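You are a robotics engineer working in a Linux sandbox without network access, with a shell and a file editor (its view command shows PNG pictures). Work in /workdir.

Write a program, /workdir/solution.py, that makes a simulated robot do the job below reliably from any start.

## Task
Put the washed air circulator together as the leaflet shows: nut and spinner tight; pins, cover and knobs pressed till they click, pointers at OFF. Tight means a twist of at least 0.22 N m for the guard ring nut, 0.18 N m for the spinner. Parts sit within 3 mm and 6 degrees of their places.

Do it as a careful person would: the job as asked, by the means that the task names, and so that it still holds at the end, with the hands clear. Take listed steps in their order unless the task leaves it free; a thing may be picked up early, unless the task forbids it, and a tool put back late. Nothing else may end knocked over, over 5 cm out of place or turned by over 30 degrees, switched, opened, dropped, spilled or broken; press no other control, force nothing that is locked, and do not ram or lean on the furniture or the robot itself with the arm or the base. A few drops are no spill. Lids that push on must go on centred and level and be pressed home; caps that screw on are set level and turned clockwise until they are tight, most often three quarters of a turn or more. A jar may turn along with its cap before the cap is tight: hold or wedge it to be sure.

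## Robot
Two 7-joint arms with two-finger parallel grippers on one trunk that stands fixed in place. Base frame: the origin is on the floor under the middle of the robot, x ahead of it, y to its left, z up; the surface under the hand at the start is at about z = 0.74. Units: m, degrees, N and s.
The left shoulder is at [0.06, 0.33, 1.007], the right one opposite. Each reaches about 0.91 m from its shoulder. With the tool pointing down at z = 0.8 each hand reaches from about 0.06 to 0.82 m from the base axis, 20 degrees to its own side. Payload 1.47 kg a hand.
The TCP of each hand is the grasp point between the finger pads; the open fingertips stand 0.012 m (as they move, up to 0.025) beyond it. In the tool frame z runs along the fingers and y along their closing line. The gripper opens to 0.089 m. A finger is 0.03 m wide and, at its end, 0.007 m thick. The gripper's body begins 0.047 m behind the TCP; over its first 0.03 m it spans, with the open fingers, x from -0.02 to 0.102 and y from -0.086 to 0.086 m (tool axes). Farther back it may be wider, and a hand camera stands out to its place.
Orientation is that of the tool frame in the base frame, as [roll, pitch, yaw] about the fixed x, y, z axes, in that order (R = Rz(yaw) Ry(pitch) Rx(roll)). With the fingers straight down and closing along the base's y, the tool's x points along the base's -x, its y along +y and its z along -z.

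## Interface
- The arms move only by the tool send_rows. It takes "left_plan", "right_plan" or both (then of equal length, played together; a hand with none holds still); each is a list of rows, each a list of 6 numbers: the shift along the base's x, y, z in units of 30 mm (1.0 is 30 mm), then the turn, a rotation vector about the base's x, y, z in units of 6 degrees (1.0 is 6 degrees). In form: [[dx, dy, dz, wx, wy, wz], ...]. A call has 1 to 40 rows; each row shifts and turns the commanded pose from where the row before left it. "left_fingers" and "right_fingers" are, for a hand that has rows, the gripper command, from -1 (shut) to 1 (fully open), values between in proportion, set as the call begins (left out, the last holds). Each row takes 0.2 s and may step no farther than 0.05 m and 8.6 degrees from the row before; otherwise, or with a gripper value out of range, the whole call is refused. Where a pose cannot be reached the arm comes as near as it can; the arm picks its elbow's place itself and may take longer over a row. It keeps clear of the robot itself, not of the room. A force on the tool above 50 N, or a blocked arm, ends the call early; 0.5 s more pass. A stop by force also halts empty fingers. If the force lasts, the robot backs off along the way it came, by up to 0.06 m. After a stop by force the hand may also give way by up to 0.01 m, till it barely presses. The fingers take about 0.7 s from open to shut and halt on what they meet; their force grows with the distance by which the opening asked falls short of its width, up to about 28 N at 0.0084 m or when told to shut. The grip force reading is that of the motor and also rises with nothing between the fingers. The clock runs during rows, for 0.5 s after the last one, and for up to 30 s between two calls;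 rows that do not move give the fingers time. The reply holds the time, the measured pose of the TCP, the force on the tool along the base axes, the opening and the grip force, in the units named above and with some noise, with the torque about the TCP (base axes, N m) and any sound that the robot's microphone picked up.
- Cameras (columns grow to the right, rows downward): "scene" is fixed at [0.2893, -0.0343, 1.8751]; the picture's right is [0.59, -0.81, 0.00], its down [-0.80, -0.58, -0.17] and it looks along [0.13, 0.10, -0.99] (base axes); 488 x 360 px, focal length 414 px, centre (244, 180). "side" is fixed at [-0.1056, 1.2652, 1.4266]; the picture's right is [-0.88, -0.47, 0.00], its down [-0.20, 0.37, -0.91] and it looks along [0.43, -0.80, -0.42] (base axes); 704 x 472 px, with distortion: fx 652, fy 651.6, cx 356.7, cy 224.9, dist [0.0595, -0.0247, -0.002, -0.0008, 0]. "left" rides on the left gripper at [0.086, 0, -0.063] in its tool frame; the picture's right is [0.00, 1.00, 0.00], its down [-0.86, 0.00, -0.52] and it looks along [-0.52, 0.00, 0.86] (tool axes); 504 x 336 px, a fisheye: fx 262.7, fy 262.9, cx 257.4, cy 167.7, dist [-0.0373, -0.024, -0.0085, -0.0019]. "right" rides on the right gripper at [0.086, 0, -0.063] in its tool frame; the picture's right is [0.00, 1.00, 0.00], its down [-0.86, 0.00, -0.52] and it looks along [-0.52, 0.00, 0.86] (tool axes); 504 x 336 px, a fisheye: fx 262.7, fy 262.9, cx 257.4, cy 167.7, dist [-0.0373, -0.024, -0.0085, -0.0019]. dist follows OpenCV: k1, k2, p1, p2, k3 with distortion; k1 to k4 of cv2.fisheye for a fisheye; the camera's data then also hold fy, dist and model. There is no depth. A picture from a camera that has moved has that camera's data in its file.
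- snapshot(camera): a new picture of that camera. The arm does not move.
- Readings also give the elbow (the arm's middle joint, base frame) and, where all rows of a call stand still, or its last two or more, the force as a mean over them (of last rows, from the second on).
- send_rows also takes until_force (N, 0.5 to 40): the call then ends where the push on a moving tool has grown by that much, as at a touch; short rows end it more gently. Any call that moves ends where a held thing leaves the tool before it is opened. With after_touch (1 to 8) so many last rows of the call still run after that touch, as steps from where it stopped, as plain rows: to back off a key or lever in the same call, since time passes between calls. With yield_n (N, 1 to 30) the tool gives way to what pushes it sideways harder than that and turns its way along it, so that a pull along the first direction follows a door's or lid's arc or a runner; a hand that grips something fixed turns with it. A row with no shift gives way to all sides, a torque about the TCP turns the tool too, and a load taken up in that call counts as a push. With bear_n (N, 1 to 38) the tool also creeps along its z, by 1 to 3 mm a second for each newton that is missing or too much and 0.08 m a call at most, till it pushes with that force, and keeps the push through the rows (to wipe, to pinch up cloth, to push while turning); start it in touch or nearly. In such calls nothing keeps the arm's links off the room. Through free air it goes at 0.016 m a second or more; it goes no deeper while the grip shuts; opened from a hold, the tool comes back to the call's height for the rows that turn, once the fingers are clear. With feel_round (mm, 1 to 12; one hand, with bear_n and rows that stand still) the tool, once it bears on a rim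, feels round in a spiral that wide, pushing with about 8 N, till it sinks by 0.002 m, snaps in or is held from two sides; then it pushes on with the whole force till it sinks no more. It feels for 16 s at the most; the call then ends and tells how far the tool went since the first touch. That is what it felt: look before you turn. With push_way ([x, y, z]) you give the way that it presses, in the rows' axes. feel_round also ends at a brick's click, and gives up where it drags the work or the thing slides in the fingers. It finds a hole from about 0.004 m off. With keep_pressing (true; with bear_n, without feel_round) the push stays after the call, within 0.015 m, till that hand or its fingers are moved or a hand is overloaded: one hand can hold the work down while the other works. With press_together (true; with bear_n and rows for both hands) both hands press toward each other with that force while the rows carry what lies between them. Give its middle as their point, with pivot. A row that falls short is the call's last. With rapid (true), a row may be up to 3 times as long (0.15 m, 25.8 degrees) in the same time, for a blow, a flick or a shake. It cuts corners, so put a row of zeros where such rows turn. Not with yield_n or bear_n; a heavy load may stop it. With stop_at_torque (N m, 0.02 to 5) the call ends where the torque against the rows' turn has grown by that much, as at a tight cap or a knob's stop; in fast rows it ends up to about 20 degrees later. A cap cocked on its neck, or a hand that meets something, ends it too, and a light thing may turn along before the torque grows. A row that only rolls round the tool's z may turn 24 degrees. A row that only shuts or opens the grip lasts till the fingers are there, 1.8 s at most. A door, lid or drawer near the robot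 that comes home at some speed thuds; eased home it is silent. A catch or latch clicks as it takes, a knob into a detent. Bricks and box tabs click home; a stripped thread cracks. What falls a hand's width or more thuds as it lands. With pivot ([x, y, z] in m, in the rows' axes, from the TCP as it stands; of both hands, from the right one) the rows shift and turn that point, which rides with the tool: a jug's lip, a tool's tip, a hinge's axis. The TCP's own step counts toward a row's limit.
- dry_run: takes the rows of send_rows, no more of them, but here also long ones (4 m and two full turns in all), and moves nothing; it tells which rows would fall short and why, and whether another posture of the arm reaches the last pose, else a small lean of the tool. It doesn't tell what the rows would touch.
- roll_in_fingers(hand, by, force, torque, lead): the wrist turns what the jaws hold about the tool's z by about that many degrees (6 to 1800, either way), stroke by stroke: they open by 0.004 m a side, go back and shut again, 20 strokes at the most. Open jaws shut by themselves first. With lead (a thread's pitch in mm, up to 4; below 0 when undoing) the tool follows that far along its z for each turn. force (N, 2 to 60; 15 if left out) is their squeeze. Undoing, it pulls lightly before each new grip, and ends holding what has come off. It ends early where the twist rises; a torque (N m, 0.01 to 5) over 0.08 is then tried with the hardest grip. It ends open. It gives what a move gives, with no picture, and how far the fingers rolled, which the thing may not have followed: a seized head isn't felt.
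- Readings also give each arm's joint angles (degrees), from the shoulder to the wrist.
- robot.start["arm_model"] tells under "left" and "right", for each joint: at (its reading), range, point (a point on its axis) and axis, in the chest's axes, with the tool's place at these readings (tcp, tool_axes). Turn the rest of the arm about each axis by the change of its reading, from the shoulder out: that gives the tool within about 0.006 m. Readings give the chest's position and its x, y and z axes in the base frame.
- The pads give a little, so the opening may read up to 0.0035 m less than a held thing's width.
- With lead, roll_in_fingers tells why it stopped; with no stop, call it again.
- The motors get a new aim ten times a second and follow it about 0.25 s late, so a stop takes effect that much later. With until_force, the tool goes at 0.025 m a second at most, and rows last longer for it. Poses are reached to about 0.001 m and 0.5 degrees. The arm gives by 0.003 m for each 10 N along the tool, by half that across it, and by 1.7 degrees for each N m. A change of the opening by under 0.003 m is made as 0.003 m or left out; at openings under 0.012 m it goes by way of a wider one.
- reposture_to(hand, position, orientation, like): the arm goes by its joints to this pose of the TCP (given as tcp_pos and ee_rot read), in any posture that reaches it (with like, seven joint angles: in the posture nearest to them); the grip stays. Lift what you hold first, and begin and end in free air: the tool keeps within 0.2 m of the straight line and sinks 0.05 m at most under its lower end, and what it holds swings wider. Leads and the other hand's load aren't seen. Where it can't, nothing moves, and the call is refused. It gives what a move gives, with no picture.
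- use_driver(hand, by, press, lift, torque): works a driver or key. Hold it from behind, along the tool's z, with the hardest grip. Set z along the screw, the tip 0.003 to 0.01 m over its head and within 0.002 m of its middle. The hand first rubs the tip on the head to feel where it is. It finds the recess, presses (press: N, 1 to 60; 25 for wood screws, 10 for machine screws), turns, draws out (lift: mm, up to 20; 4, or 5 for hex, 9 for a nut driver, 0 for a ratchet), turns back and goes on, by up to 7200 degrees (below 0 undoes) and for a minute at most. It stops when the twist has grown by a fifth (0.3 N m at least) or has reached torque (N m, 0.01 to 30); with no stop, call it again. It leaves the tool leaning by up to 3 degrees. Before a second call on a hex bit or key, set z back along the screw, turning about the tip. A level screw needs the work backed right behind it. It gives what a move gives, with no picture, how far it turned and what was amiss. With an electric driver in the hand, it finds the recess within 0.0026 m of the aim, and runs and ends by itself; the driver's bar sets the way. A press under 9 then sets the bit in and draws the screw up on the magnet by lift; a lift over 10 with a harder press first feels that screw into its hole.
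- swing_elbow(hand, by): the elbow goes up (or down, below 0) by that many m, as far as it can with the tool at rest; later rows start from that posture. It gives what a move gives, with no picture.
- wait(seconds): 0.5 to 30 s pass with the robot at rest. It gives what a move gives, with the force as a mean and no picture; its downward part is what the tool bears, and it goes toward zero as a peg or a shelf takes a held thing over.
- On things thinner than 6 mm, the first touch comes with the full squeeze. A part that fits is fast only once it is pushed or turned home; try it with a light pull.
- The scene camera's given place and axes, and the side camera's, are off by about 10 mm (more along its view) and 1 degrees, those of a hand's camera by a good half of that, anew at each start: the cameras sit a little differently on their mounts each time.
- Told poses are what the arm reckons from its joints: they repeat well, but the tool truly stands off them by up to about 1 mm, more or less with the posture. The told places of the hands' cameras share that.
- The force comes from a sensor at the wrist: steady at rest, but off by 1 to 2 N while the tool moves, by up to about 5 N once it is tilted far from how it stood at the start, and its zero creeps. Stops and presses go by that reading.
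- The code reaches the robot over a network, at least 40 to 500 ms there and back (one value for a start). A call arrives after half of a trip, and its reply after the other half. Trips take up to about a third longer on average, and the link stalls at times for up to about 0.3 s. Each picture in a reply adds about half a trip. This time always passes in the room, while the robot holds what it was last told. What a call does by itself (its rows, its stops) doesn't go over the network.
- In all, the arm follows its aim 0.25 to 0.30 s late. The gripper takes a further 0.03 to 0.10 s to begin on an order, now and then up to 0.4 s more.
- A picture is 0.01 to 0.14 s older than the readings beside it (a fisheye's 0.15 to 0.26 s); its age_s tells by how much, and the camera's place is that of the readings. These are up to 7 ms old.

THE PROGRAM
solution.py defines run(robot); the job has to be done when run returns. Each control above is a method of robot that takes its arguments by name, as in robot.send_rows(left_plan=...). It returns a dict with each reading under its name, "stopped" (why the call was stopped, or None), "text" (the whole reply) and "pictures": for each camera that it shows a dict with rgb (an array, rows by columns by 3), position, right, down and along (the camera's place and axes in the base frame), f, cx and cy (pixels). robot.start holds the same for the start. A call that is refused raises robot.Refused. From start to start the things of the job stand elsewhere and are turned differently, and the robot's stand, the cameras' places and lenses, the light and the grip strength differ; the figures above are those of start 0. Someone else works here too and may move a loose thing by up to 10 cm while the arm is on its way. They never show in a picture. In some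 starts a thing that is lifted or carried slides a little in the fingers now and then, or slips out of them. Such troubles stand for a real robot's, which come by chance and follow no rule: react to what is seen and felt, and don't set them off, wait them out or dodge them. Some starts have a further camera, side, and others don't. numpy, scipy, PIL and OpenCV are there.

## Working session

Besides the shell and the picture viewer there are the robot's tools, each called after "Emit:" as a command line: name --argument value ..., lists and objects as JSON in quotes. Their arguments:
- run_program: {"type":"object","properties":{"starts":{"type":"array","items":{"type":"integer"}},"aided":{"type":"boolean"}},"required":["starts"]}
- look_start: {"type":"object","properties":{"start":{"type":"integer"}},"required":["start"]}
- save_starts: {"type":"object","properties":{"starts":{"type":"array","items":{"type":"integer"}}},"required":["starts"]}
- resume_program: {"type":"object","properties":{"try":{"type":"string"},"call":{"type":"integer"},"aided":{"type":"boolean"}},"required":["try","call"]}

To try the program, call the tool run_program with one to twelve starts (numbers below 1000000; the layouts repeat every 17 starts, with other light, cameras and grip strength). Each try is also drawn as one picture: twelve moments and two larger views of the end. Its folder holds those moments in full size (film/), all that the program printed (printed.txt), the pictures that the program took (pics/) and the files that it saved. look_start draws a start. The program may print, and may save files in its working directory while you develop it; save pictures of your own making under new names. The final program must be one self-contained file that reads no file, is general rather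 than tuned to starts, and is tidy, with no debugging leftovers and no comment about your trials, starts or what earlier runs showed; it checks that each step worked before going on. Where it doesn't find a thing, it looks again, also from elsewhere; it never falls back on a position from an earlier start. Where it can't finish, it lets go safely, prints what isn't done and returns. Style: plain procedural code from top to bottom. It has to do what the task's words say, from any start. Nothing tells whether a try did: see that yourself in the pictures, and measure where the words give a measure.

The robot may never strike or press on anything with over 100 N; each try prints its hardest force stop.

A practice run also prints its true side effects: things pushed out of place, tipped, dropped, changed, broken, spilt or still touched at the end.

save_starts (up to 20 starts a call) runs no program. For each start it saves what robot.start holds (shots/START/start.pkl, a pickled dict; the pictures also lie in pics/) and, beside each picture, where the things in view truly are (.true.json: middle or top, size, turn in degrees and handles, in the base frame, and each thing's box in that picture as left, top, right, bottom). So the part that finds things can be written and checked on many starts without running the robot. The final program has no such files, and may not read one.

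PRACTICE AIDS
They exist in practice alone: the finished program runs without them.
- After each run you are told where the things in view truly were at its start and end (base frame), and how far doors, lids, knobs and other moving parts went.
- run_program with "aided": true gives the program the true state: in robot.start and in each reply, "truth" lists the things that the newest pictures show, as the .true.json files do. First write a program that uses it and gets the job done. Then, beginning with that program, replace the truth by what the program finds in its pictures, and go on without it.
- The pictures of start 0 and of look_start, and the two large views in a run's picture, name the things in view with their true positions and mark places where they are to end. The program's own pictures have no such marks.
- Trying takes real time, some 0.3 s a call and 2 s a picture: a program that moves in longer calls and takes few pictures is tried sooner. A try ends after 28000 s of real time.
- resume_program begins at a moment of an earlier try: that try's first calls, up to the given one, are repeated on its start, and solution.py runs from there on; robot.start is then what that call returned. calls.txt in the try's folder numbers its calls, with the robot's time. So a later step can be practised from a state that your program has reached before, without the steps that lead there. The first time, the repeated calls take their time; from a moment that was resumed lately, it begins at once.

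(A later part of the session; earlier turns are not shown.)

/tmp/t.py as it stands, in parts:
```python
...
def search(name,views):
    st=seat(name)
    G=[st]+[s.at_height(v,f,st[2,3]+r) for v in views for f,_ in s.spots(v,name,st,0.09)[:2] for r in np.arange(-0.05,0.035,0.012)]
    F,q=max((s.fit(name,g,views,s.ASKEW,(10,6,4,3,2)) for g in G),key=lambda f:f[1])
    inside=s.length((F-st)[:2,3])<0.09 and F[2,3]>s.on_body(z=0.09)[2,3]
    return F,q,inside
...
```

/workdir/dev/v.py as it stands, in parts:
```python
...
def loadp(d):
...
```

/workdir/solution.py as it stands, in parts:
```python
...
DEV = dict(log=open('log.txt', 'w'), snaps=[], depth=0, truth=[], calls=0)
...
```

Emit:
run_program --starts '[624,208,204,207,220,227,241,248,252,256]' --aided true

```text
start 624: the program ran to its end; ended at 267 s after 186 calls; force stops 0; side effects: none; picture: runs/062_start624/film.png
truly, at the start (base frame, m): fan body middle [0.645, 0.09, 0.82], turned -90.0 degrees; rear guard middle [0.677, 0.437, 0.764], turned -90.0 degrees; fan impeller middle [0.569, 0.291, 0.757], turned -90.0 degrees; front guard middle [0.683, -0.253, 0.771], turned -90.0 degrees; guard ring nut middle [0.745, -0.08, 0.751], turned -90.0 degrees; spinner middle [0.67, -0.08, 0.753], turned -90.0 degrees; centre cover middle [0.598, -0.08, 0.753], turned -90.0 degrees; locking pin middle [0.52, -0.215, 0.76], turned -90.0 degrees; locking pin middle [0.5, -0.255, 0.751], turned 77.0 degrees; locking pin middle [0.516, -0.374, 0.747], turned 165.0 degrees; control knob middle [0.527, -0.08, 0.752], turned -90.0 degrees; control knob middle [0.527, -0.145, 0.752], turned -90.0 degrees; guard tray middle [0.64, -0.195, 0.75], turned -90.0 degrees
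truly, at the end (base frame, m): fan body middle [0.645, 0.09, 0.82], turned -90.0 degrees; rear guard middle [0.677, 0.437, 0.764], turned -90.0 degrees; fan impeller middle [0.569, 0.291, 0.757], turned -90.0 degrees; front guard middle [0.636, -0.19, 0.771], turned -90.0 degrees; guard ring nut middle [0.745, -0.08, 0.751], turned -90.0 degrees; spinner middle [0.67, -0.08, 0.753], turned -90.0 degrees; centre cover middle [0.598, -0.08, 0.753], turned -90.0 degrees; locking pin middle [0.52, -0.215, 0.76], turned -90.0 degrees; locking pin middle [0.502, -0.256, 0.751], turned -9.0 degrees; locking pin middle [0.516, -0.374, 0.747], turned 165.0 degrees; control knob middle [0.565, 0.045, 0.775], turned -90.0 degrees; control knob middle [0.565, 0.135, 0.775], turned -91.0 degrees; guard tray middle [0.64, -0.195, 0.75], turned -90.0 degrees; blade tray middle [0.64, 0.375, 0.746], turned -90.0 degrees; fan leaflet middle [0.919, -0.048, 0.873], turned -91.0 degrees
RuntimeError('stop')

start 208: the program ran to its end; ended at 329 s after 205 calls; force stops 0; side effects: none; picture: runs/062_start208/film.png
truly, at the start (base frame, m): fan body middle [0.595, 0.09, 0.82], turned -90.0 degrees; rear guard middle [0.627, 0.437, 0.764], turned -90.0 degrees; fan impeller middle [0.519, 0.291, 0.757], turned -90.0 degrees; front guard middle [0.633, -0.253, 0.771], turned -90.0 degrees; guard ring nut middle [0.695, -0.08, 0.751], turned -90.0 degrees; spinner middle [0.536, -0.113, 0.753], turned -105.0 degrees; centre cover middle [0.54, -0.047, 0.754], turned -122.0 degrees; locking pin middle [0.504, -0.191, 0.751], turned -34.0 degrees; locking pin middle [0.498, -0.245, 0.751], turned -47.0 degrees; locking pin middle [0.526, -0.366, 0.752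], turned -103.0 degrees; control knob middle [0.455, -0.05, 0.752], turned 57.0 degrees; control knob middle [0.453, -0.132, 0.752], turned -99.0 degrees; guard tray middle [0.59, -0.195, 0.75], turned -90.0 degrees
truly, at the end (base frame, m): fan body middle [0.595, 0.09, 0.82], turned -90.0 degrees; rear guard middle [0.627, 0.437, 0.764], turned -90.0 degrees; fan impeller middle [0.519, 0.291, 0.757], turned -90.0 degrees; front guard middle [0.633, -0.253, 0.771], turned -90.0 degrees; guard ring nut middle [0.695, -0.08, 0.751], turned -90.0 degrees; spinner middle [0.536, -0.113, 0.753], turned -105.0 degrees; centre cover middle [0.54, -0.047, 0.754], turned -122.0 degrees; locking pin middle [0.504, -0.191, 0.751], turned -34.0 degrees; locking pin middle [0.498, -0.245, 0.751], turned -47.0 degrees; locking pin middle [0.526, -0.366, 0.752], turned -104.0 degrees; control knob middle [0.515, 0.135, 0.775], turned -91.0 degrees; control knob middle [0.515, 0.045, 0.775], turned -90.0 degrees; guard tray middle [0.59, -0.195, 0.75], turned -90.0 degrees; blade tray middle [0.59, 0.375, 0.746], turned -90.0 degrees; fan leaflet middle [0.855, -0.06, 0.873], turned -90.0 degrees
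RuntimeError('stop')

start 204: the program ran to its end; ended at 295 s after 174 calls; force stops 0; side effects: none; picture: runs/062_start204/film.png
truly, at the start (base frame, m): fan body middle [0.445, 0.14, 0.82], turned -90.0 degrees; rear guard middle [0.477, 0.487, 0.764], turned -90.0 degrees; fan impeller middle [0.369, 0.341, 0.757], turned -90.0 degrees; front guard middle [0.483, -0.203, 0.771], turned -90.0 degrees; guard ring nut middle [0.545, -0.03, 0.751], turned -90.0 degrees; spinner middle [0.463, -0.045, 0.753], turned -95.0 degrees; centre cover middle [0.398, -0.03, 0.753], turned -90.0 degrees; locking pin middle [0.293, -0.158, 0.753], turned 59.0 degrees; locking pin middle [0.322, -0.234, 0.751], turned -13.0 degrees; locking pin middle [0.342, -0.276, 0.751], turned -55.0 degrees; control knob middle [0.346, 0.0, 0.752], turned -90.0 degrees; control knob middle [0.312, -0.109, 0.752], turned -136.0 degrees; guard tray middle [0.44, -0.145, 0.75], turned -90.0 degrees; fan leaflet middle [0.705, -0.01, 0.873], turned -90.0 degrees; blade tray middle [0.44, 0.425, 0.746], turned -90.0 degrees
truly, at the end (base frame, m): fan body middle [0.445, 0.14, 0.82], turned -90.0 degrees; rear guard middle [0.477, 0.487, 0.764], turned -90.0 degrees; fan impeller middle [0.369, 0.341, 0.757], turned -90.0 degrees; front guard middle [0.483, -0.203, 0.771], turned -90.0 degrees; guard ring nut middle [0.545, -0.03, 0.751], turned -90.0 degrees; spinner middle [0.463, -0.045, 0.753], turned -95.0 degrees; centre cover middle [0.398, -0.03, 0.753], turned -90.0 degrees; locking pin middle [0.293, -0.158, 0.753], turned 59.0 degrees; locking pin middle [0.323, -0.232, 0.751], turned 70.0 degrees; locking pin middle [0.344, -0.275, 0.751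], turned 29.0 degrees; control knob middle [0.365, 0.095, 0.775], turned -89.0 degrees; control knob middle [0.365, 0.185, 0.775], turned -90.0 degrees; guard tray middle [0.44, -0.145, 0.75], turned -90.0 degrees; blade tray middle [0.44, 0.425, 0.746], turned -90.0 degrees; fan leaflet middle [0.705, -0.01, 0.873], turned -90.0 degrees
RuntimeError('stop')

start 207: the program ran to its end; ended at 267 s after 173 calls; force stops 0; side effects: none; picture: runs/062_start207/film.png
truly, at the start (base frame, m): fan body middle [0.692, 0.145, 0.82], turned -90.0 degrees; rear guard middle [0.727, 0.487, 0.764], turned -90.0 degrees; fan impeller middle [0.619, 0.341, 0.757], turned -90.0 degrees; front guard middle [0.729, -0.198, 0.771], turned -90.0 degrees; guard ring nut middle [0.792, -0.025, 0.751], turned -90.0 degrees; spinner middle [0.707, -0.054, 0.753], turned 100.0 degrees; centre cover middle [0.652, -0.066, 0.753], turned 173.0 degrees; locking pin middle [0.544, -0.159, 0.751], turned 75.0 degrees; locking pin middle [0.566, -0.205, 0.76], turned -90.0 degrees; locking pin middle [0.546, -0.285, 0.751], turned 92.0 degrees; control knob middle [0.611, 0.002, 0.752], turned -59.0 degrees; control knob middle [0.549, -0.106, 0.752], turned -122.0 degrees; guard tray middle [0.686, -0.14, 0.75], turned -90.0 degrees
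truly, at the end (base frame, m): fan body middle [0.692, 0.145, 0.82], turned -90.0 degrees; rear guard middle [0.727, 0.487, 0.764], turned -90.0 degrees; fan impeller middle [0.619, 0.341, 0.757], turned -90.0 degrees; front guard middle [0.729, -0.198, 0.771], turned -90.0 degrees; guard ring nut middle [0.792, -0.025, 0.751], turned -90.0 degrees; spinner middle [0.707, -0.054, 0.753], turned 100.0 degrees; centre cover middle [0.652, -0.066, 0.753], turned 173.0 degrees; locking pin middle [0.541, -0.158, 0.751], turned 162.0 degrees; locking pin middle [0.566, -0.205, 0.76], turned -90.0 degrees; locking pin middle [0.548, -0.284, 0.751], turned 6.0 degrees; control knob middle [0.612, 0.1, 0.775], turned -90.0 degrees; control knob middle [0.612, 0.19, 0.775], turned -90.0 degrees; guard tray middle [0.686, -0.14, 0.75], turned -90.0 degrees; fan leaflet middle [0.955, -0.01, 0.873], turned -90.0 degrees; blade tray middle [0.69, 0.425, 0.746], turned -90.0 degrees
RuntimeError('stop')

start 220: the program ran to its end; ended at 354 s after 183 calls; force stops 0; side effects: none; picture: runs/062_start220/film.png
truly, at the start (base frame, m): fan body middle [0.686, 0.145, 0.82], turned -91.0 degrees; rear guard middle [0.727, 0.487, 0.764], turned -90.0 degrees; fan impeller middle [0.619, 0.341, 0.757], turned -90.0 degrees; front guard middle [0.72, -0.198, 0.771], turned -91.0 degrees; guard ring nut middle [0.784, -0.026, 0.751], turned -91.0 degrees; spinner middle [0.709, -0.025, 0.753], turned -91.0 degrees; centre cover middle [0.637, -0.024, 0.753], turned -91.0 degrees; locking pin middle [0.578, -0.131, 0.751], turned 104.0 degrees; locking pin middle [0.557, -0.203, 0.76], turned -91.0 degrees; locking pin middle [0.593, -0.33, 0.747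], turned -23.0 degrees; control knob middle [0.573, 0.008, 0.752], turned -28.0 degrees; control knob middle [0.565, -0.088, 0.752], turned -91.0 degrees
truly, at the end (base frame, m): fan body middle [0.686, 0.145, 0.82], turned -91.0 degrees; rear guard middle [0.727, 0.487, 0.764], turned -90.0 degrees; fan impeller middle [0.619, 0.341, 0.757], turned -90.0 degrees; front guard middle [0.72, -0.198, 0.771], turned -91.0 degrees; guard ring nut middle [0.784, -0.026, 0.751], turned -91.0 degrees; spinner middle [0.709, -0.025, 0.753], turned -91.0 degrees; centre cover middle [0.637, -0.024, 0.753], turned -91.0 degrees; locking pin middle [0.581, -0.13, 0.751], turned 18.0 degrees; locking pin middle [0.557, -0.203, 0.76], turned -91.0 degrees; locking pin middle [0.593, -0.33, 0.747], turned -23.0 degrees; control knob middle [0.607, 0.191, 0.775], turned -91.0 degrees; control knob middle [0.606, 0.101, 0.775], turned -91.0 degrees; guard tray middle [0.678, -0.14, 0.75], turned -91.0 degrees; blade tray middle [0.69, 0.425, 0.746], turned -90.0 degrees; fan leaflet middle [0.961, -0.009, 0.873], turned -89.0 degrees
RuntimeError('stop')

start 227: the program ran to its end; ended at 288 s after 203 calls; force stops 0; side effects: none; picture: runs/062_start227/film.png
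truly, at the start (base frame, m): fan body middle [0.635, 0.153, 0.82], turned -91.0 degrees; rear guard middle [0.677, 0.487, 0.764], turned -90.0 degrees; fan impeller middle [0.569, 0.341, 0.757], turned -90.0 degrees; front guard middle [0.669, -0.19, 0.771], turned -91.0 degrees; guard ring nut middle [0.733, -0.018, 0.751], turned -91.0 degrees; spinner middle [0.674, -0.005, 0.753], turned -18.0 degrees; centre cover middle [0.59, -0.039, 0.753], turned 37.0 degrees; locking pin middle [0.539, -0.133, 0.751], turned 144.0 degrees; locking pin middle [0.547, -0.202, 0.751], turned 105.0 degrees; locking pin middle [0.531, -0.331, 0.747], turned -6.0 degrees; control knob middle [0.514, 0.0, 0.752], turned -108.0 degrees; control knob middle [0.514, -0.081, 0.752], turned -91.0 degrees; guard tray middle [0.627, -0.132, 0.75], turned -91.0 degrees
truly, at the end (base frame, m): fan body middle [0.635, 0.153, 0.82], turned -91.0 degrees; rear guard middle [0.677, 0.487, 0.764], turned -90.0 degrees; fan impeller middle [0.569, 0.341, 0.757], turned -90.0 degrees; front guard middle [0.669, -0.19, 0.771], turned -91.0 degrees; guard ring nut middle [0.733, -0.018, 0.751], turned -91.0 degrees; spinner middle [0.674, -0.005, 0.753], turned -18.0 degrees; centre cover middle [0.59, -0.039, 0.753], turned 37.0 degrees; locking pin middle [0.541, -0.131, 0.751], turned 58.0 degrees; locking pin middle [0.549, -0.201, 0.751], turned 20.0 degrees; locking pin middle [0.531, -0.331, 0.747], turned -6.0 degrees; control knob middle [0.555, 0.199, 0.775], turned -91.0 degrees; control knob middle [0.554, 0.109, 0.775], turned -92.0 degrees; guard tray middle [0.627, -0.132, 0.75], turned -91.0 degrees; blade tray middle [0.64, 0.425, 0.746], turned -90.0 degrees; fan leaflet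 middle [0.931, -0.005, 0.873], turned -90.0 degrees
RuntimeError('stop')

start 241: the program ran to its end; ended at 252 s after 182 calls; force stops 0; side effects: none; picture: runs/062_start241/film.png
truly, at the start (base frame, m): fan body middle [0.692, 0.145, 0.82], turned -90.0 degrees; rear guard middle [0.727, 0.487, 0.764], turned -90.0 degrees; fan impeller middle [0.619, 0.341, 0.757], turned -90.0 degrees; front guard middle [0.729, -0.198, 0.771], turned -90.0 degrees; guard ring nut middle [0.792, -0.025, 0.751], turned -90.0 degrees; spinner middle [0.707, -0.054, 0.753], turned 100.0 degrees; centre cover middle [0.652, -0.066, 0.753], turned 173.0 degrees; locking pin middle [0.544, -0.159, 0.751], turned 75.0 degrees; locking pin middle [0.566, -0.205, 0.76], turned -90.0 degrees; locking pin middle [0.546, -0.285, 0.751], turned 92.0 degrees; control knob middle [0.611, 0.002, 0.752], turned -59.0 degrees; control knob middle [0.549, -0.106, 0.752], turned -122.0 degrees; guard tray middle [0.686, -0.14, 0.75], turned -90.0 degrees
truly, at the end (base frame, m): fan body middle [0.692, 0.145, 0.82], turned -90.0 degrees; rear guard middle [0.727, 0.487, 0.764], turned -90.0 degrees; fan impeller middle [0.619, 0.341, 0.757], turned -90.0 degrees; front guard middle [0.729, -0.198, 0.771], turned -90.0 degrees; guard ring nut middle [0.792, -0.025, 0.751], turned -90.0 degrees; spinner middle [0.707, -0.054, 0.753], turned 100.0 degrees; centre cover middle [0.652, -0.066, 0.753], turned 173.0 degrees; locking pin middle [0.541, -0.158, 0.751], turned 162.0 degrees; locking pin middle [0.566, -0.205, 0.76], turned -90.0 degrees; locking pin middle [0.548, -0.284, 0.751], turned 6.0 degrees; control knob middle [0.612, 0.1, 0.775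], turned -90.0 degrees; control knob middle [0.612, 0.19, 0.775], turned -91.0 degrees; guard tray middle [0.686, -0.14, 0.75], turned -90.0 degrees; fan leaflet middle [0.955, -0.01, 0.873], turned -90.0 degrees; blade tray middle [0.69, 0.425, 0.746], turned -90.0 degrees
RuntimeError('stop')

start 248: the program ran to its end; ended at 278 s after 178 calls; force stops 0; side effects: none; picture: runs/062_start248/film.png
truly, at the start (base frame, m): fan body middle [0.545, 0.14, 0.82], turned -90.0 degrees; rear guard middle [0.577, 0.487, 0.764], turned -90.0 degrees; fan impeller middle [0.469, 0.341, 0.757], turned -90.0 degrees; front guard middle [0.583, -0.203, 0.771], turned -90.0 degrees; guard ring nut middle [0.645, -0.03, 0.751], turned -90.0 degrees; spinner middle [0.586, -0.073, 0.753], turned -111.0 degrees; centre cover middle [0.518, -0.054, 0.753], turned 60.0 degrees; locking pin middle [0.437, -0.173, 0.751], turned -125.0 degrees; locking pin middle [0.451, -0.206, 0.751], turned -22.0 degrees; locking pin middle [0.387, -0.328, 0.747], turned -3.0 degrees; control knob middle [0.427, -0.03, 0.752], turned -90.0 degrees; control knob middle [0.439, -0.116, 0.752], turned -148.0 degrees; blade tray middle [0.54, 0.425, 0.746], turned -90.0 degrees; guard tray middle [0.54, -0.145, 0.75], turned -90.0 degrees; fan leaflet middle [0.805, -0.01, 0.873], turned -90.0 degrees
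truly, at the end (base frame, m): fan body middle [0.545, 0.14, 0.82], turned -90.0 degrees; rear guard middle [0.577, 0.487, 0.764], turned -90.0 degrees; fan impeller middle [0.469, 0.341, 0.757], turned -90.0 degrees; front guard middle [0.583, -0.203, 0.771], turned -90.0 degrees; guard ring nut middle [0.645, -0.03, 0.751], turned -90.0 degrees; spinner middle [0.586, -0.073, 0.753], turned -111.0 degrees; centre cover middle [0.518, -0.054, 0.753], turned 60.0 degrees; locking pin middle [0.439, -0.174, 0.751], turned -39.0 degrees; locking pin middle [0.452, -0.204, 0.751], turned 63.0 degrees; locking pin middle [0.387, -0.328, 0.747], turned -3.0 degrees; control knob middle [0.465, 0.095, 0.775], turned -90.0 degrees; control knob middle [0.465, 0.185, 0.775], turned -91.0 degrees; guard tray middle [0.54, -0.145, 0.75], turned -90.0 degrees; blade tray middle [0.54, 0.425, 0.746], turned -90.0 degrees; fan leaflet middle [0.805, -0.01, 0.873], turned -90.0 degrees
RuntimeError('stop')

start 252: the program ran to its end; ended at 305 s after 223 calls; force stops 0; side effects: none; picture: runs/062_start252/film.png
truly, at the start (base frame, m): fan body middle [0.695, 0.09, 0.82], turned -90.0 degrees; rear guard middle [0.727, 0.437, 0.764], turned -90.0 degrees; fan impeller middle [0.619, 0.291, 0.757], turned -90.0 degrees; front guard middle [0.733, -0.253, 0.771], turned -90.0 degrees; guard ring nut middle [0.795, -0.08, 0.751], turned -90.0 degrees; spinner middle [0.736, -0.092, 0.753], turned -4.0 degrees; centre cover middle [0.645, -0.057, 0.753], turned 52.0 degrees; locking pin middle [0.608, -0.222, 0.751], turned -41.0 degrees; locking pin middle [0.604, -0.259, 0.751], turned -62.0 degrees; locking pin middle [0.585, -0.293,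 0.751], turned 112.0 degrees; control knob middle [0.549, -0.008, 0.748], turned -15.0 degrees; control knob middle [0.601, -0.163, 0.752], turned 35.0 degrees; guard tray middle [0.69, -0.195, 0.75], turned -90.0 degrees
truly, at the end (base frame, m): fan body middle [0.695, 0.09, 0.82], turned -90.0 degrees; rear guard middle [0.727, 0.437, 0.764], turned -90.0 degrees; fan impeller middle [0.619, 0.291, 0.757], turned -90.0 degrees; front guard middle [0.733, -0.253, 0.771], turned -90.0 degrees; guard ring nut middle [0.795, -0.08, 0.751], turned -90.0 degrees; spinner middle [0.736, -0.092, 0.753], turned -4.0 degrees; centre cover middle [0.645, -0.057, 0.753], turned 52.0 degrees; locking pin middle [0.61, -0.221, 0.751], turned 44.0 degrees; locking pin middle [0.606, -0.258, 0.751], turned 24.0 degrees; locking pin middle [0.587, -0.292, 0.751], turned 26.0 degrees; control knob middle [0.615, 0.045, 0.775], turned -91.0 degrees; control knob middle [0.615, 0.135, 0.775], turned -90.0 degrees; guard tray middle [0.69, -0.195, 0.75], turned -90.0 degrees; blade tray middle [0.69, 0.375, 0.746], turned -90.0 degrees; fan leaflet middle [0.979, -0.056, 0.873], turned -88.0 degrees
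RuntimeError('stop')

start 256: the program ran to its end; ended at 376 s after 216 calls; force stops 0; side effects: none; picture: runs/062_start256/film.png
truly, at the start (base frame, m): fan body middle [0.595, 0.09, 0.82], turned -90.0 degrees; rear guard middle [0.612, 0.436, 0.764], turned -90.0 degrees; fan impeller middle [0.505, 0.29, 0.757], turned -90.0 degrees; front guard middle [0.633, -0.253, 0.771], turned -90.0 degrees; guard ring nut middle [0.695, -0.08, 0.751], turned -90.0 degrees; spinner middle [0.607, -0.1, 0.753], turned 174.0 degrees; centre cover middle [0.538, -0.058, 0.753], turned -173.0 degrees; locking pin middle [0.47, -0.215, 0.76], turned -90.0 degrees; locking pin middle [0.451, -0.287, 0.751], turned -30.0 degrees; locking pin middle [0.501, -0.327, 0.751], turned -71.0 degrees; control knob middle [0.438, 0.007, 0.748], turned -78.0 degrees; control knob middle [0.477, -0.145, 0.752], turned -90.0 degrees; guard tray middle [0.59, -0.195, 0.75], turned -90.0 degrees; blade tray middle [0.575, 0.374, 0.746], turned -90.0 degrees
truly, at the end (base frame, m): fan body middle [0.595, 0.09, 0.82], turned -90.0 degrees; rear guard middle [0.612, 0.436, 0.764], turned -90.0 degrees; fan impeller middle [0.505, 0.29, 0.757], turned -90.0 degrees; front guard middle [0.633, -0.253, 0.771], turned -90.0 degrees; guard ring nut middle [0.695, -0.08, 0.751], turned -90.0 degrees; spinner middle [0.607, -0.1, 0.753], turned 174.0 degrees; centre cover middle [0.538, -0.058, 0.753], turned -173.0 degrees; locking pin middle [0.47, -0.215, 0.76], turned -90.0 degrees; locking pin middle [0.452, -0.285, 0.751], turned 54.0 degrees; locking pin middle [0.504, -0.327, 0.751], turned 14.0 degrees; control knob middle [0.515, 0.135, 0.775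], turned -89.0 degrees; control knob middle [0.515, 0.045, 0.775], turned -87.0 degrees; guard tray middle [0.59, -0.195, 0.75], turned -90.0 degrees; blade tray middle [0.575, 0.374, 0.746], turned -90.0 degrees; fan leaflet middle [0.871, -0.055, 0.873], turned -87.0 degrees
fingertip press knob 2
RuntimeError('stop')
```

```bash
cd /workdir; cp dev/final_24of24.py solution.py; awk '/> bring knob 2/{f=1} f' runs/062_start256/log.txt | awk '/> insert/{f=1} f' | cut -c1-170 | sed -n '4,42p' | grep -v repo; echo == 208; awk '/> insert/{f=1} f' runs/062_start208/log.txt | grep -B8 -A3 -m1 snap | cut -c1-170; echo == 624; cd dev; python - <<'E'
from v import *
import re
P=loadp('62:624'); last=None
for c,p in P.items():
    t=[t['centre'] for t in p['truth'] or [] if t['name']=='front guard']
    if t and t!=last: print(c,p['hand'],t); last=t
L=[l for l in open('/workdir/runs/062_start624/log.txt') if ' . ' in l]
print([(l.split()[1],re.search(r'\((.*?)\)',l)[1][:20]) for l in L if np.linalg.norm(eval(re.search(r'F (\[.*?\])',l)[1]))>2][::4])
print('nearest TCP to guard',min((round(float(np.linalg.norm(np.array(re.search(r'\((.*?)\)',l)[1].split()[:3],float)-[0.683,-0.253,0.771])),3),l.split()[1]) for l in L))
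E
```

```text
 295.9 #163     . send r 2  (0.5147 0.0445 0.8211 s-15 l0) F [-0.1, -0.7, 0.0] Tz 0.0 o 0.0265 q3 -0 q7 55 q5 -0 q6 50 ey -0.202  
 295.9 #163     > regard right
 295.9 #164      fit pointer moved [-0.2 -0.7 -0.2] share 0.93 err [-0.  -0.7 -0.1] true [0.514, 0.045, 0.799] yaw -87.0/-90 tilt 0/0
 295.9 #164      fit pointer moved [-0.2 -0.7  3.8] share 0.98 err [-0.  -0.6 -0.1] true [0.514, 0.045, 0.799] yaw -87.0/-90 tilt 0/0
 295.9 #164      fit pointer moved [0.1 0.4 4.7] share 0.57 err [ 0.3  0.4 -3.2] true [0.514, 0.045, 0.799] yaw -87.0/-90 tilt 0/0
 295.9 #164       in hand [-0.8 -0.3 30.2] err [0.2 0.  0.1] true [0.514, 0.045, 0.799] yaw -87.0/-90 tilt 0/0
 298.5 #165     . send r 3 {'until_force': 6} (0.5159 0.0443 0.8108 s-15 l0) F [0.06, -0.67, -0.05] Tz 0.0 o 0.0265 q3 -0 q7 54 q5 -0 q6 49 ey -0.200  
 299.9 #166     . send r 2  (0.5159 0.0443 0.8118 s-15 l0) F [0.2, -0.8, 0.1] Tz 0.0 o 0.0265 q3 -0 q7 54 q5 -0 q6 49 ey -0.200  
 301.2 #167     . send r 2  (0.5159 0.0443 0.8117 s-15 l0) F [0.11, -0.76, 0.09] Tz 0.0 o 0.0265 q3 -0 q7 54 q5 -0 q6 49 ey -0.200  
 302.6 #168     . send r 2  (0.5160 0.0443 0.8083 s-15 l0) F [0.1, -0.6, 0.3] Tz 0.0 o 0.0265 q3 -0 q7 54 q5 -0 q6 49 ey -0.200  
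 304.0 #169     . send r 2  (0.5152 0.0441 0.8070 s-15 l0) F [0.6, -0.4, 1.4] Tz 0.0 o 0.0265 q3 -0 q7 54 q5 -0 q6 48 ey -0.200  
 305.3 #170     . send r 2  (0.5154 0.0447 0.8043 s-15 l0) F [1.0, 0.3, 0.7] Tz -0.01 o 0.0265 q3 -0 q7 54 q5 -0 q6 48 ey -0.199  
 306.7 #171     . send r 2  (0.5157 0.0447 0.8023 s-15 l0) F [0.6, -0.3, 0.4] Tz 0.0 o 0.0265 q3 -0 q7 54 q5 -0 q6 48 ey -0.198  
 308.0 #172     . send r 2  (0.5154 0.0448 0.8002 s-15 l0) F [0.3, -0.5, 0.0] Tz -0.01 o 0.0265 q3 -0 q7 54 q5 -0 q6 48 ey -0.198  
 309.4 #173     . send r 2  (0.5154 0.0448 0.7978 s-15 l0) F [0.2, -0.8, 0.7] Tz 0.0 o 0.0265 q3 -0 q7 54 q5 -0 q6 47 ey -0.197  
 310.8 #174     . send r 2  (0.5154 0.0449 0.7977 s-15 l0) F [0.6, -0.9, 3.3] Tz 0.0 o 0.0265 q3 -0 q7 54 q5 -0 q6 47 ey -0.197  
 312.1 #175     . send r 2  (0.5157 0.0451 0.7977 s-15 l0) F [-1.4, -2.1, 5.4] Tz 0.0 o 0.0265 q3 0 q7 54 q5 -0 q6 47 ey -0.197  
 312.1 #176   fit pointer moved [-0.7  0.5 -0. ] share 0.95 err [-0.5  1.2 -0.3] true [0.515, 0.045, 0.776] yaw -87.0/-85 tilt 0/0
 312.1 #176   > let_go right
 314.2 #177    . send r 2  (0.5162 0.0448 0.7979 s-15 l0) F [-0.3, 0.2, 2.7] Tz 0.0 o 0.0265 q3 0 q7 54 q5 -0 q6 47 ey -0.197  
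 315.6 #178    . send r 1 {'right_fingers': -0.22297297297297292} (0.5161 0.0446 0.7966 s-15 l0) F [-0.01, -0.55, 0.82] Tz 0.0 o 0.0345 q3 0 q7 54 q5 -0 q6 47 ey -0.197  
 317.8 #179    . send r 6  (0.5164 0.0448 0.8272 s-15 l0) F [0.1, -0.7, 0.0] Tz 0.0 o 0.0345 q3 0 q7 54 q5 -0 q6 51 ey -0.204  
 319.2 #180   . send r 2  (0.5166 0.0448 0.8477 s-15 l0) F [0.0, -0.9, 0.3] Tz 0.0 o 0.0345 q3 0 q7 54 q5 -0 q6 54 ey -0.208  
 324.6 #183   . send r 2  (0.4758 0.0130 0.8396 s39 l40) F [0.3, -1.1, 0.3] Tz 0.1 o 0.0345 q3 2 q7 -2 q5 2 q6 -19 ey -0.248  
 326.2 #184   . send r 1 {'right_fingers': 1.0} (0.4762 0.0135 0.8399 s40 l40) F [0.27, -1.13, 0.1] Tz 0.1 o 0.0888 q3 2 q7 -1 q5 1 q6 -19 ey -0.249  
 326.2 #185   fit pointer moved [ 0.7 -0.4  0. ] share 1.00 err [ 0.4 -0.2  0.2] true [0.515, 0.045, 0.776] yaw -87.0/-87 tilt 0/0
 326.2 #185   fit knob moved [ 0.3 -0.4  0. ] share 1.00 err [-0.  -0.2  0.2] true [0.515, 0.045, 0.776] yaw -87.0/-90 tilt 0/0
 326.2 #185   > press knob 2
 331.9 #187    . send r 2  (0.2300 -0.3291 1.0005 s-0 l5) F [0.1, -0.6, 0.2] Tz 0.01 o 0.0888 q3 0 q7 0 q5 0 q6 88 ey -0.330  
 336.0 #189    . send l 2  (0.4764 0.0693 0.8437 s-32 l36) F [0.1, -0.9, 0.0] Tz 0.05 o 0.0888 q3 3 q7 -1 q5 1 q6 -15 ey 0.283  
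 336.0 #190    fit knob 2 moved [-0.3  0.3  0. ] share 1.00 err [-0.6  0.5  0.2] true [0.515, 0.045, 0.776] yaw -87.0/-90 tilt 0/0
 338.5 #191    . send l 1 {'left_fingers': -1.0} (0.4763 0.0693 0.8436 s-32 l36) F [0.08, -0.94, 0.03] Tz 0.07 o 0.0 q3 3 q7 -1 q5 1 q6 -15 ey 0.283  
 343.5 #194    . send l 2  (0.5136 0.0343 0.8297 s-90 l-0) F [0.0, 0.2, 0.0] Tz 0.0 o 0.0 q3 0 q7 -56 q5 -1 q6 46 ey 0.241  
== 208
 199.5 #121     . send r 2  (0.5153 0.1356 0.8016 s-16 l16) F [-0.4, 0.5, 3.1] Tz -0.01 o 0.0258 q3 -1 q7 78 q5 -19 q6 45 ey -0.151  
 200.8 #122     . send r 2  (0.5153 0.1357 0.8015 s-16 l16) F [-1.7, -1.6, 5.8] Tz 0.01 o 0.0258 q3 -2 q7 78 q5 -19 q6 45 ey -0.151  
 200.8 #123   fit pointer moved [0.  0.1 0. ] share 0.98 err [ 0.2  1.  -0.1] true [0.515, 0.135, 0.776] yaw -91.0/-91 tilt 0/0
 202.6 #124   . send r 2  (0.5152 0.1357 0.8015 s-16 l16) F [-2.1, -2.0, 9.3] Tz 0.0 o 0.0258 q3 -2 q7 78 q5 -19 q6 45 ey -0.151  
 203.9 #125   . send r 2  (0.5152 0.1357 0.8014 s-16 l16) F [-2.6, -2.8, 12.9] Tz 0.02 o 0.0258 q3 -2 q7 78 q5 -19 q6 44 ey -0.151  
 205.2 #126   . send r 2  (0.5150 0.1355 0.8014 s-16 l16) F [-0.5, -1.0, 15.4] Tz 0.01 o 0.0258 q3 -2 q7 79 q5 -19 q6 44 ey -0.152  
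 206.4 #127   . send r 2  (0.5150 0.1355 0.8014 s-16 l16) F [-2.3, -2.9, 20.0] Tz 0.0 o 0.0258 q3 -2 q7 79 q5 -19 q6 44 ey -0.152  
 207.7 #128   . send r 2  (0.5149 0.1355 0.8012 s-16 l16) F [-2.8, -3.7, 23.4] Tz 0.0 o 0.0258 q3 -2 q7 79 q5 -19 q6 44 ey -0.152  
 209.0 #129   . send r 2  (0.5146 0.1353 0.8003 s-16 l17) F [-1.4, -2.4, 24.9] Tz 0.0 o 0.0258 q3 -2 q7 79 q5 -20 q6 43 ey -0.152  {'heard': 'snap'}
 209.0 #129   > let_go right
 210.2 #130    . send r 2  (0.5149 0.1356 0.8003 s-16 l16) F [0.4, 0.0, 1.3] Tz 0.02 o 0.0258 q3 -2 q7 78 q5 -19 q6 44 ey -0.151  
 211.5 #131    . send r 1 {'right_fingers': -0.23873873873873885} (0.5151 0.1358 0.8011 s-16 l16) F [-0.04, -0.08, 0.29] Tz -0.01 o 0.0334 q3 -1 q7 78 q5 -19 q6 45 ey -0.
== 624
6 left [[0.683, -0.253, 0.771]]
79 left [[0.636, -0.19, 0.771]]
[('#99', '0.5660 0.1352 0.8095'), ('#113', '0.5658 0.1355 0.8009'), ('#118', '0.5660 0.1351 0.8003'), ('#171', '0.5650 0.0455 0.7978'), ('#176', '0.5647 0.0454 0.7975')]
nearest TCP to guard (0.189, '#85')
```

```bash
cd /workdir; cat src/[a-z]_*.py > solution.py; cp -r src dev/src_final2; cp solution.py dev/final2.py; python -c "import ast;ast.parse(open('solution.py').read())"; grep -c "DEV\|truth" solution.py; diff dev/final_24of24.py solution.py
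```

```text
0
889c889
<     """Tool frames, in a standing part's frame, that take it from above."""
---
>     """Tool frames, in a standing part's frame, that take it from above; a knob between its ridges, where it does not roll."""
898c898,899
<     return np.array([tips_at(height * UP, side, lean, width, offset) for side in range(0, 360, 15) for height, lean, offset in ways])
---
>     sides = range(15, 360, 30) if shape == 'knob' else range(0, 360, 15)
>     return np.array([tips_at(height * UP, side, lean, width, offset) for side in sides for height, lean, offset in ways])
1483a1485,1494
> def set_knob(name):
>     """Puts a knob on its stem and, if it points at OFF, pushes it home while the fingers still keep it from turning."""
>     hand, seat = bring(name, upright(*STEMS[int(name[-1]) - 1], 0.028)[None], 0.010, 0.002)
>     fixed.add(name)
>     frame, share = read_pointer(load(hand), snap(hand))
>     if share > 0.5 and abs(heading((inverse(seat) @ frame)[:3, 0])) < 3:
>         bear_down(hand, raised(tool(hand), -0.005), 36, 0.003)
>     let_go(hand, seat)
> 
> 
1485d1495
<     seat = upright(*STEMS[int(name[-1]) - 1], 0.028)[None]
1488c1498
<         install(name, seat, 0.010)
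---
>         set_knob(name)
1503c1513
<             install(name, seat, 0.010)
---
>             set_knob(name)
```

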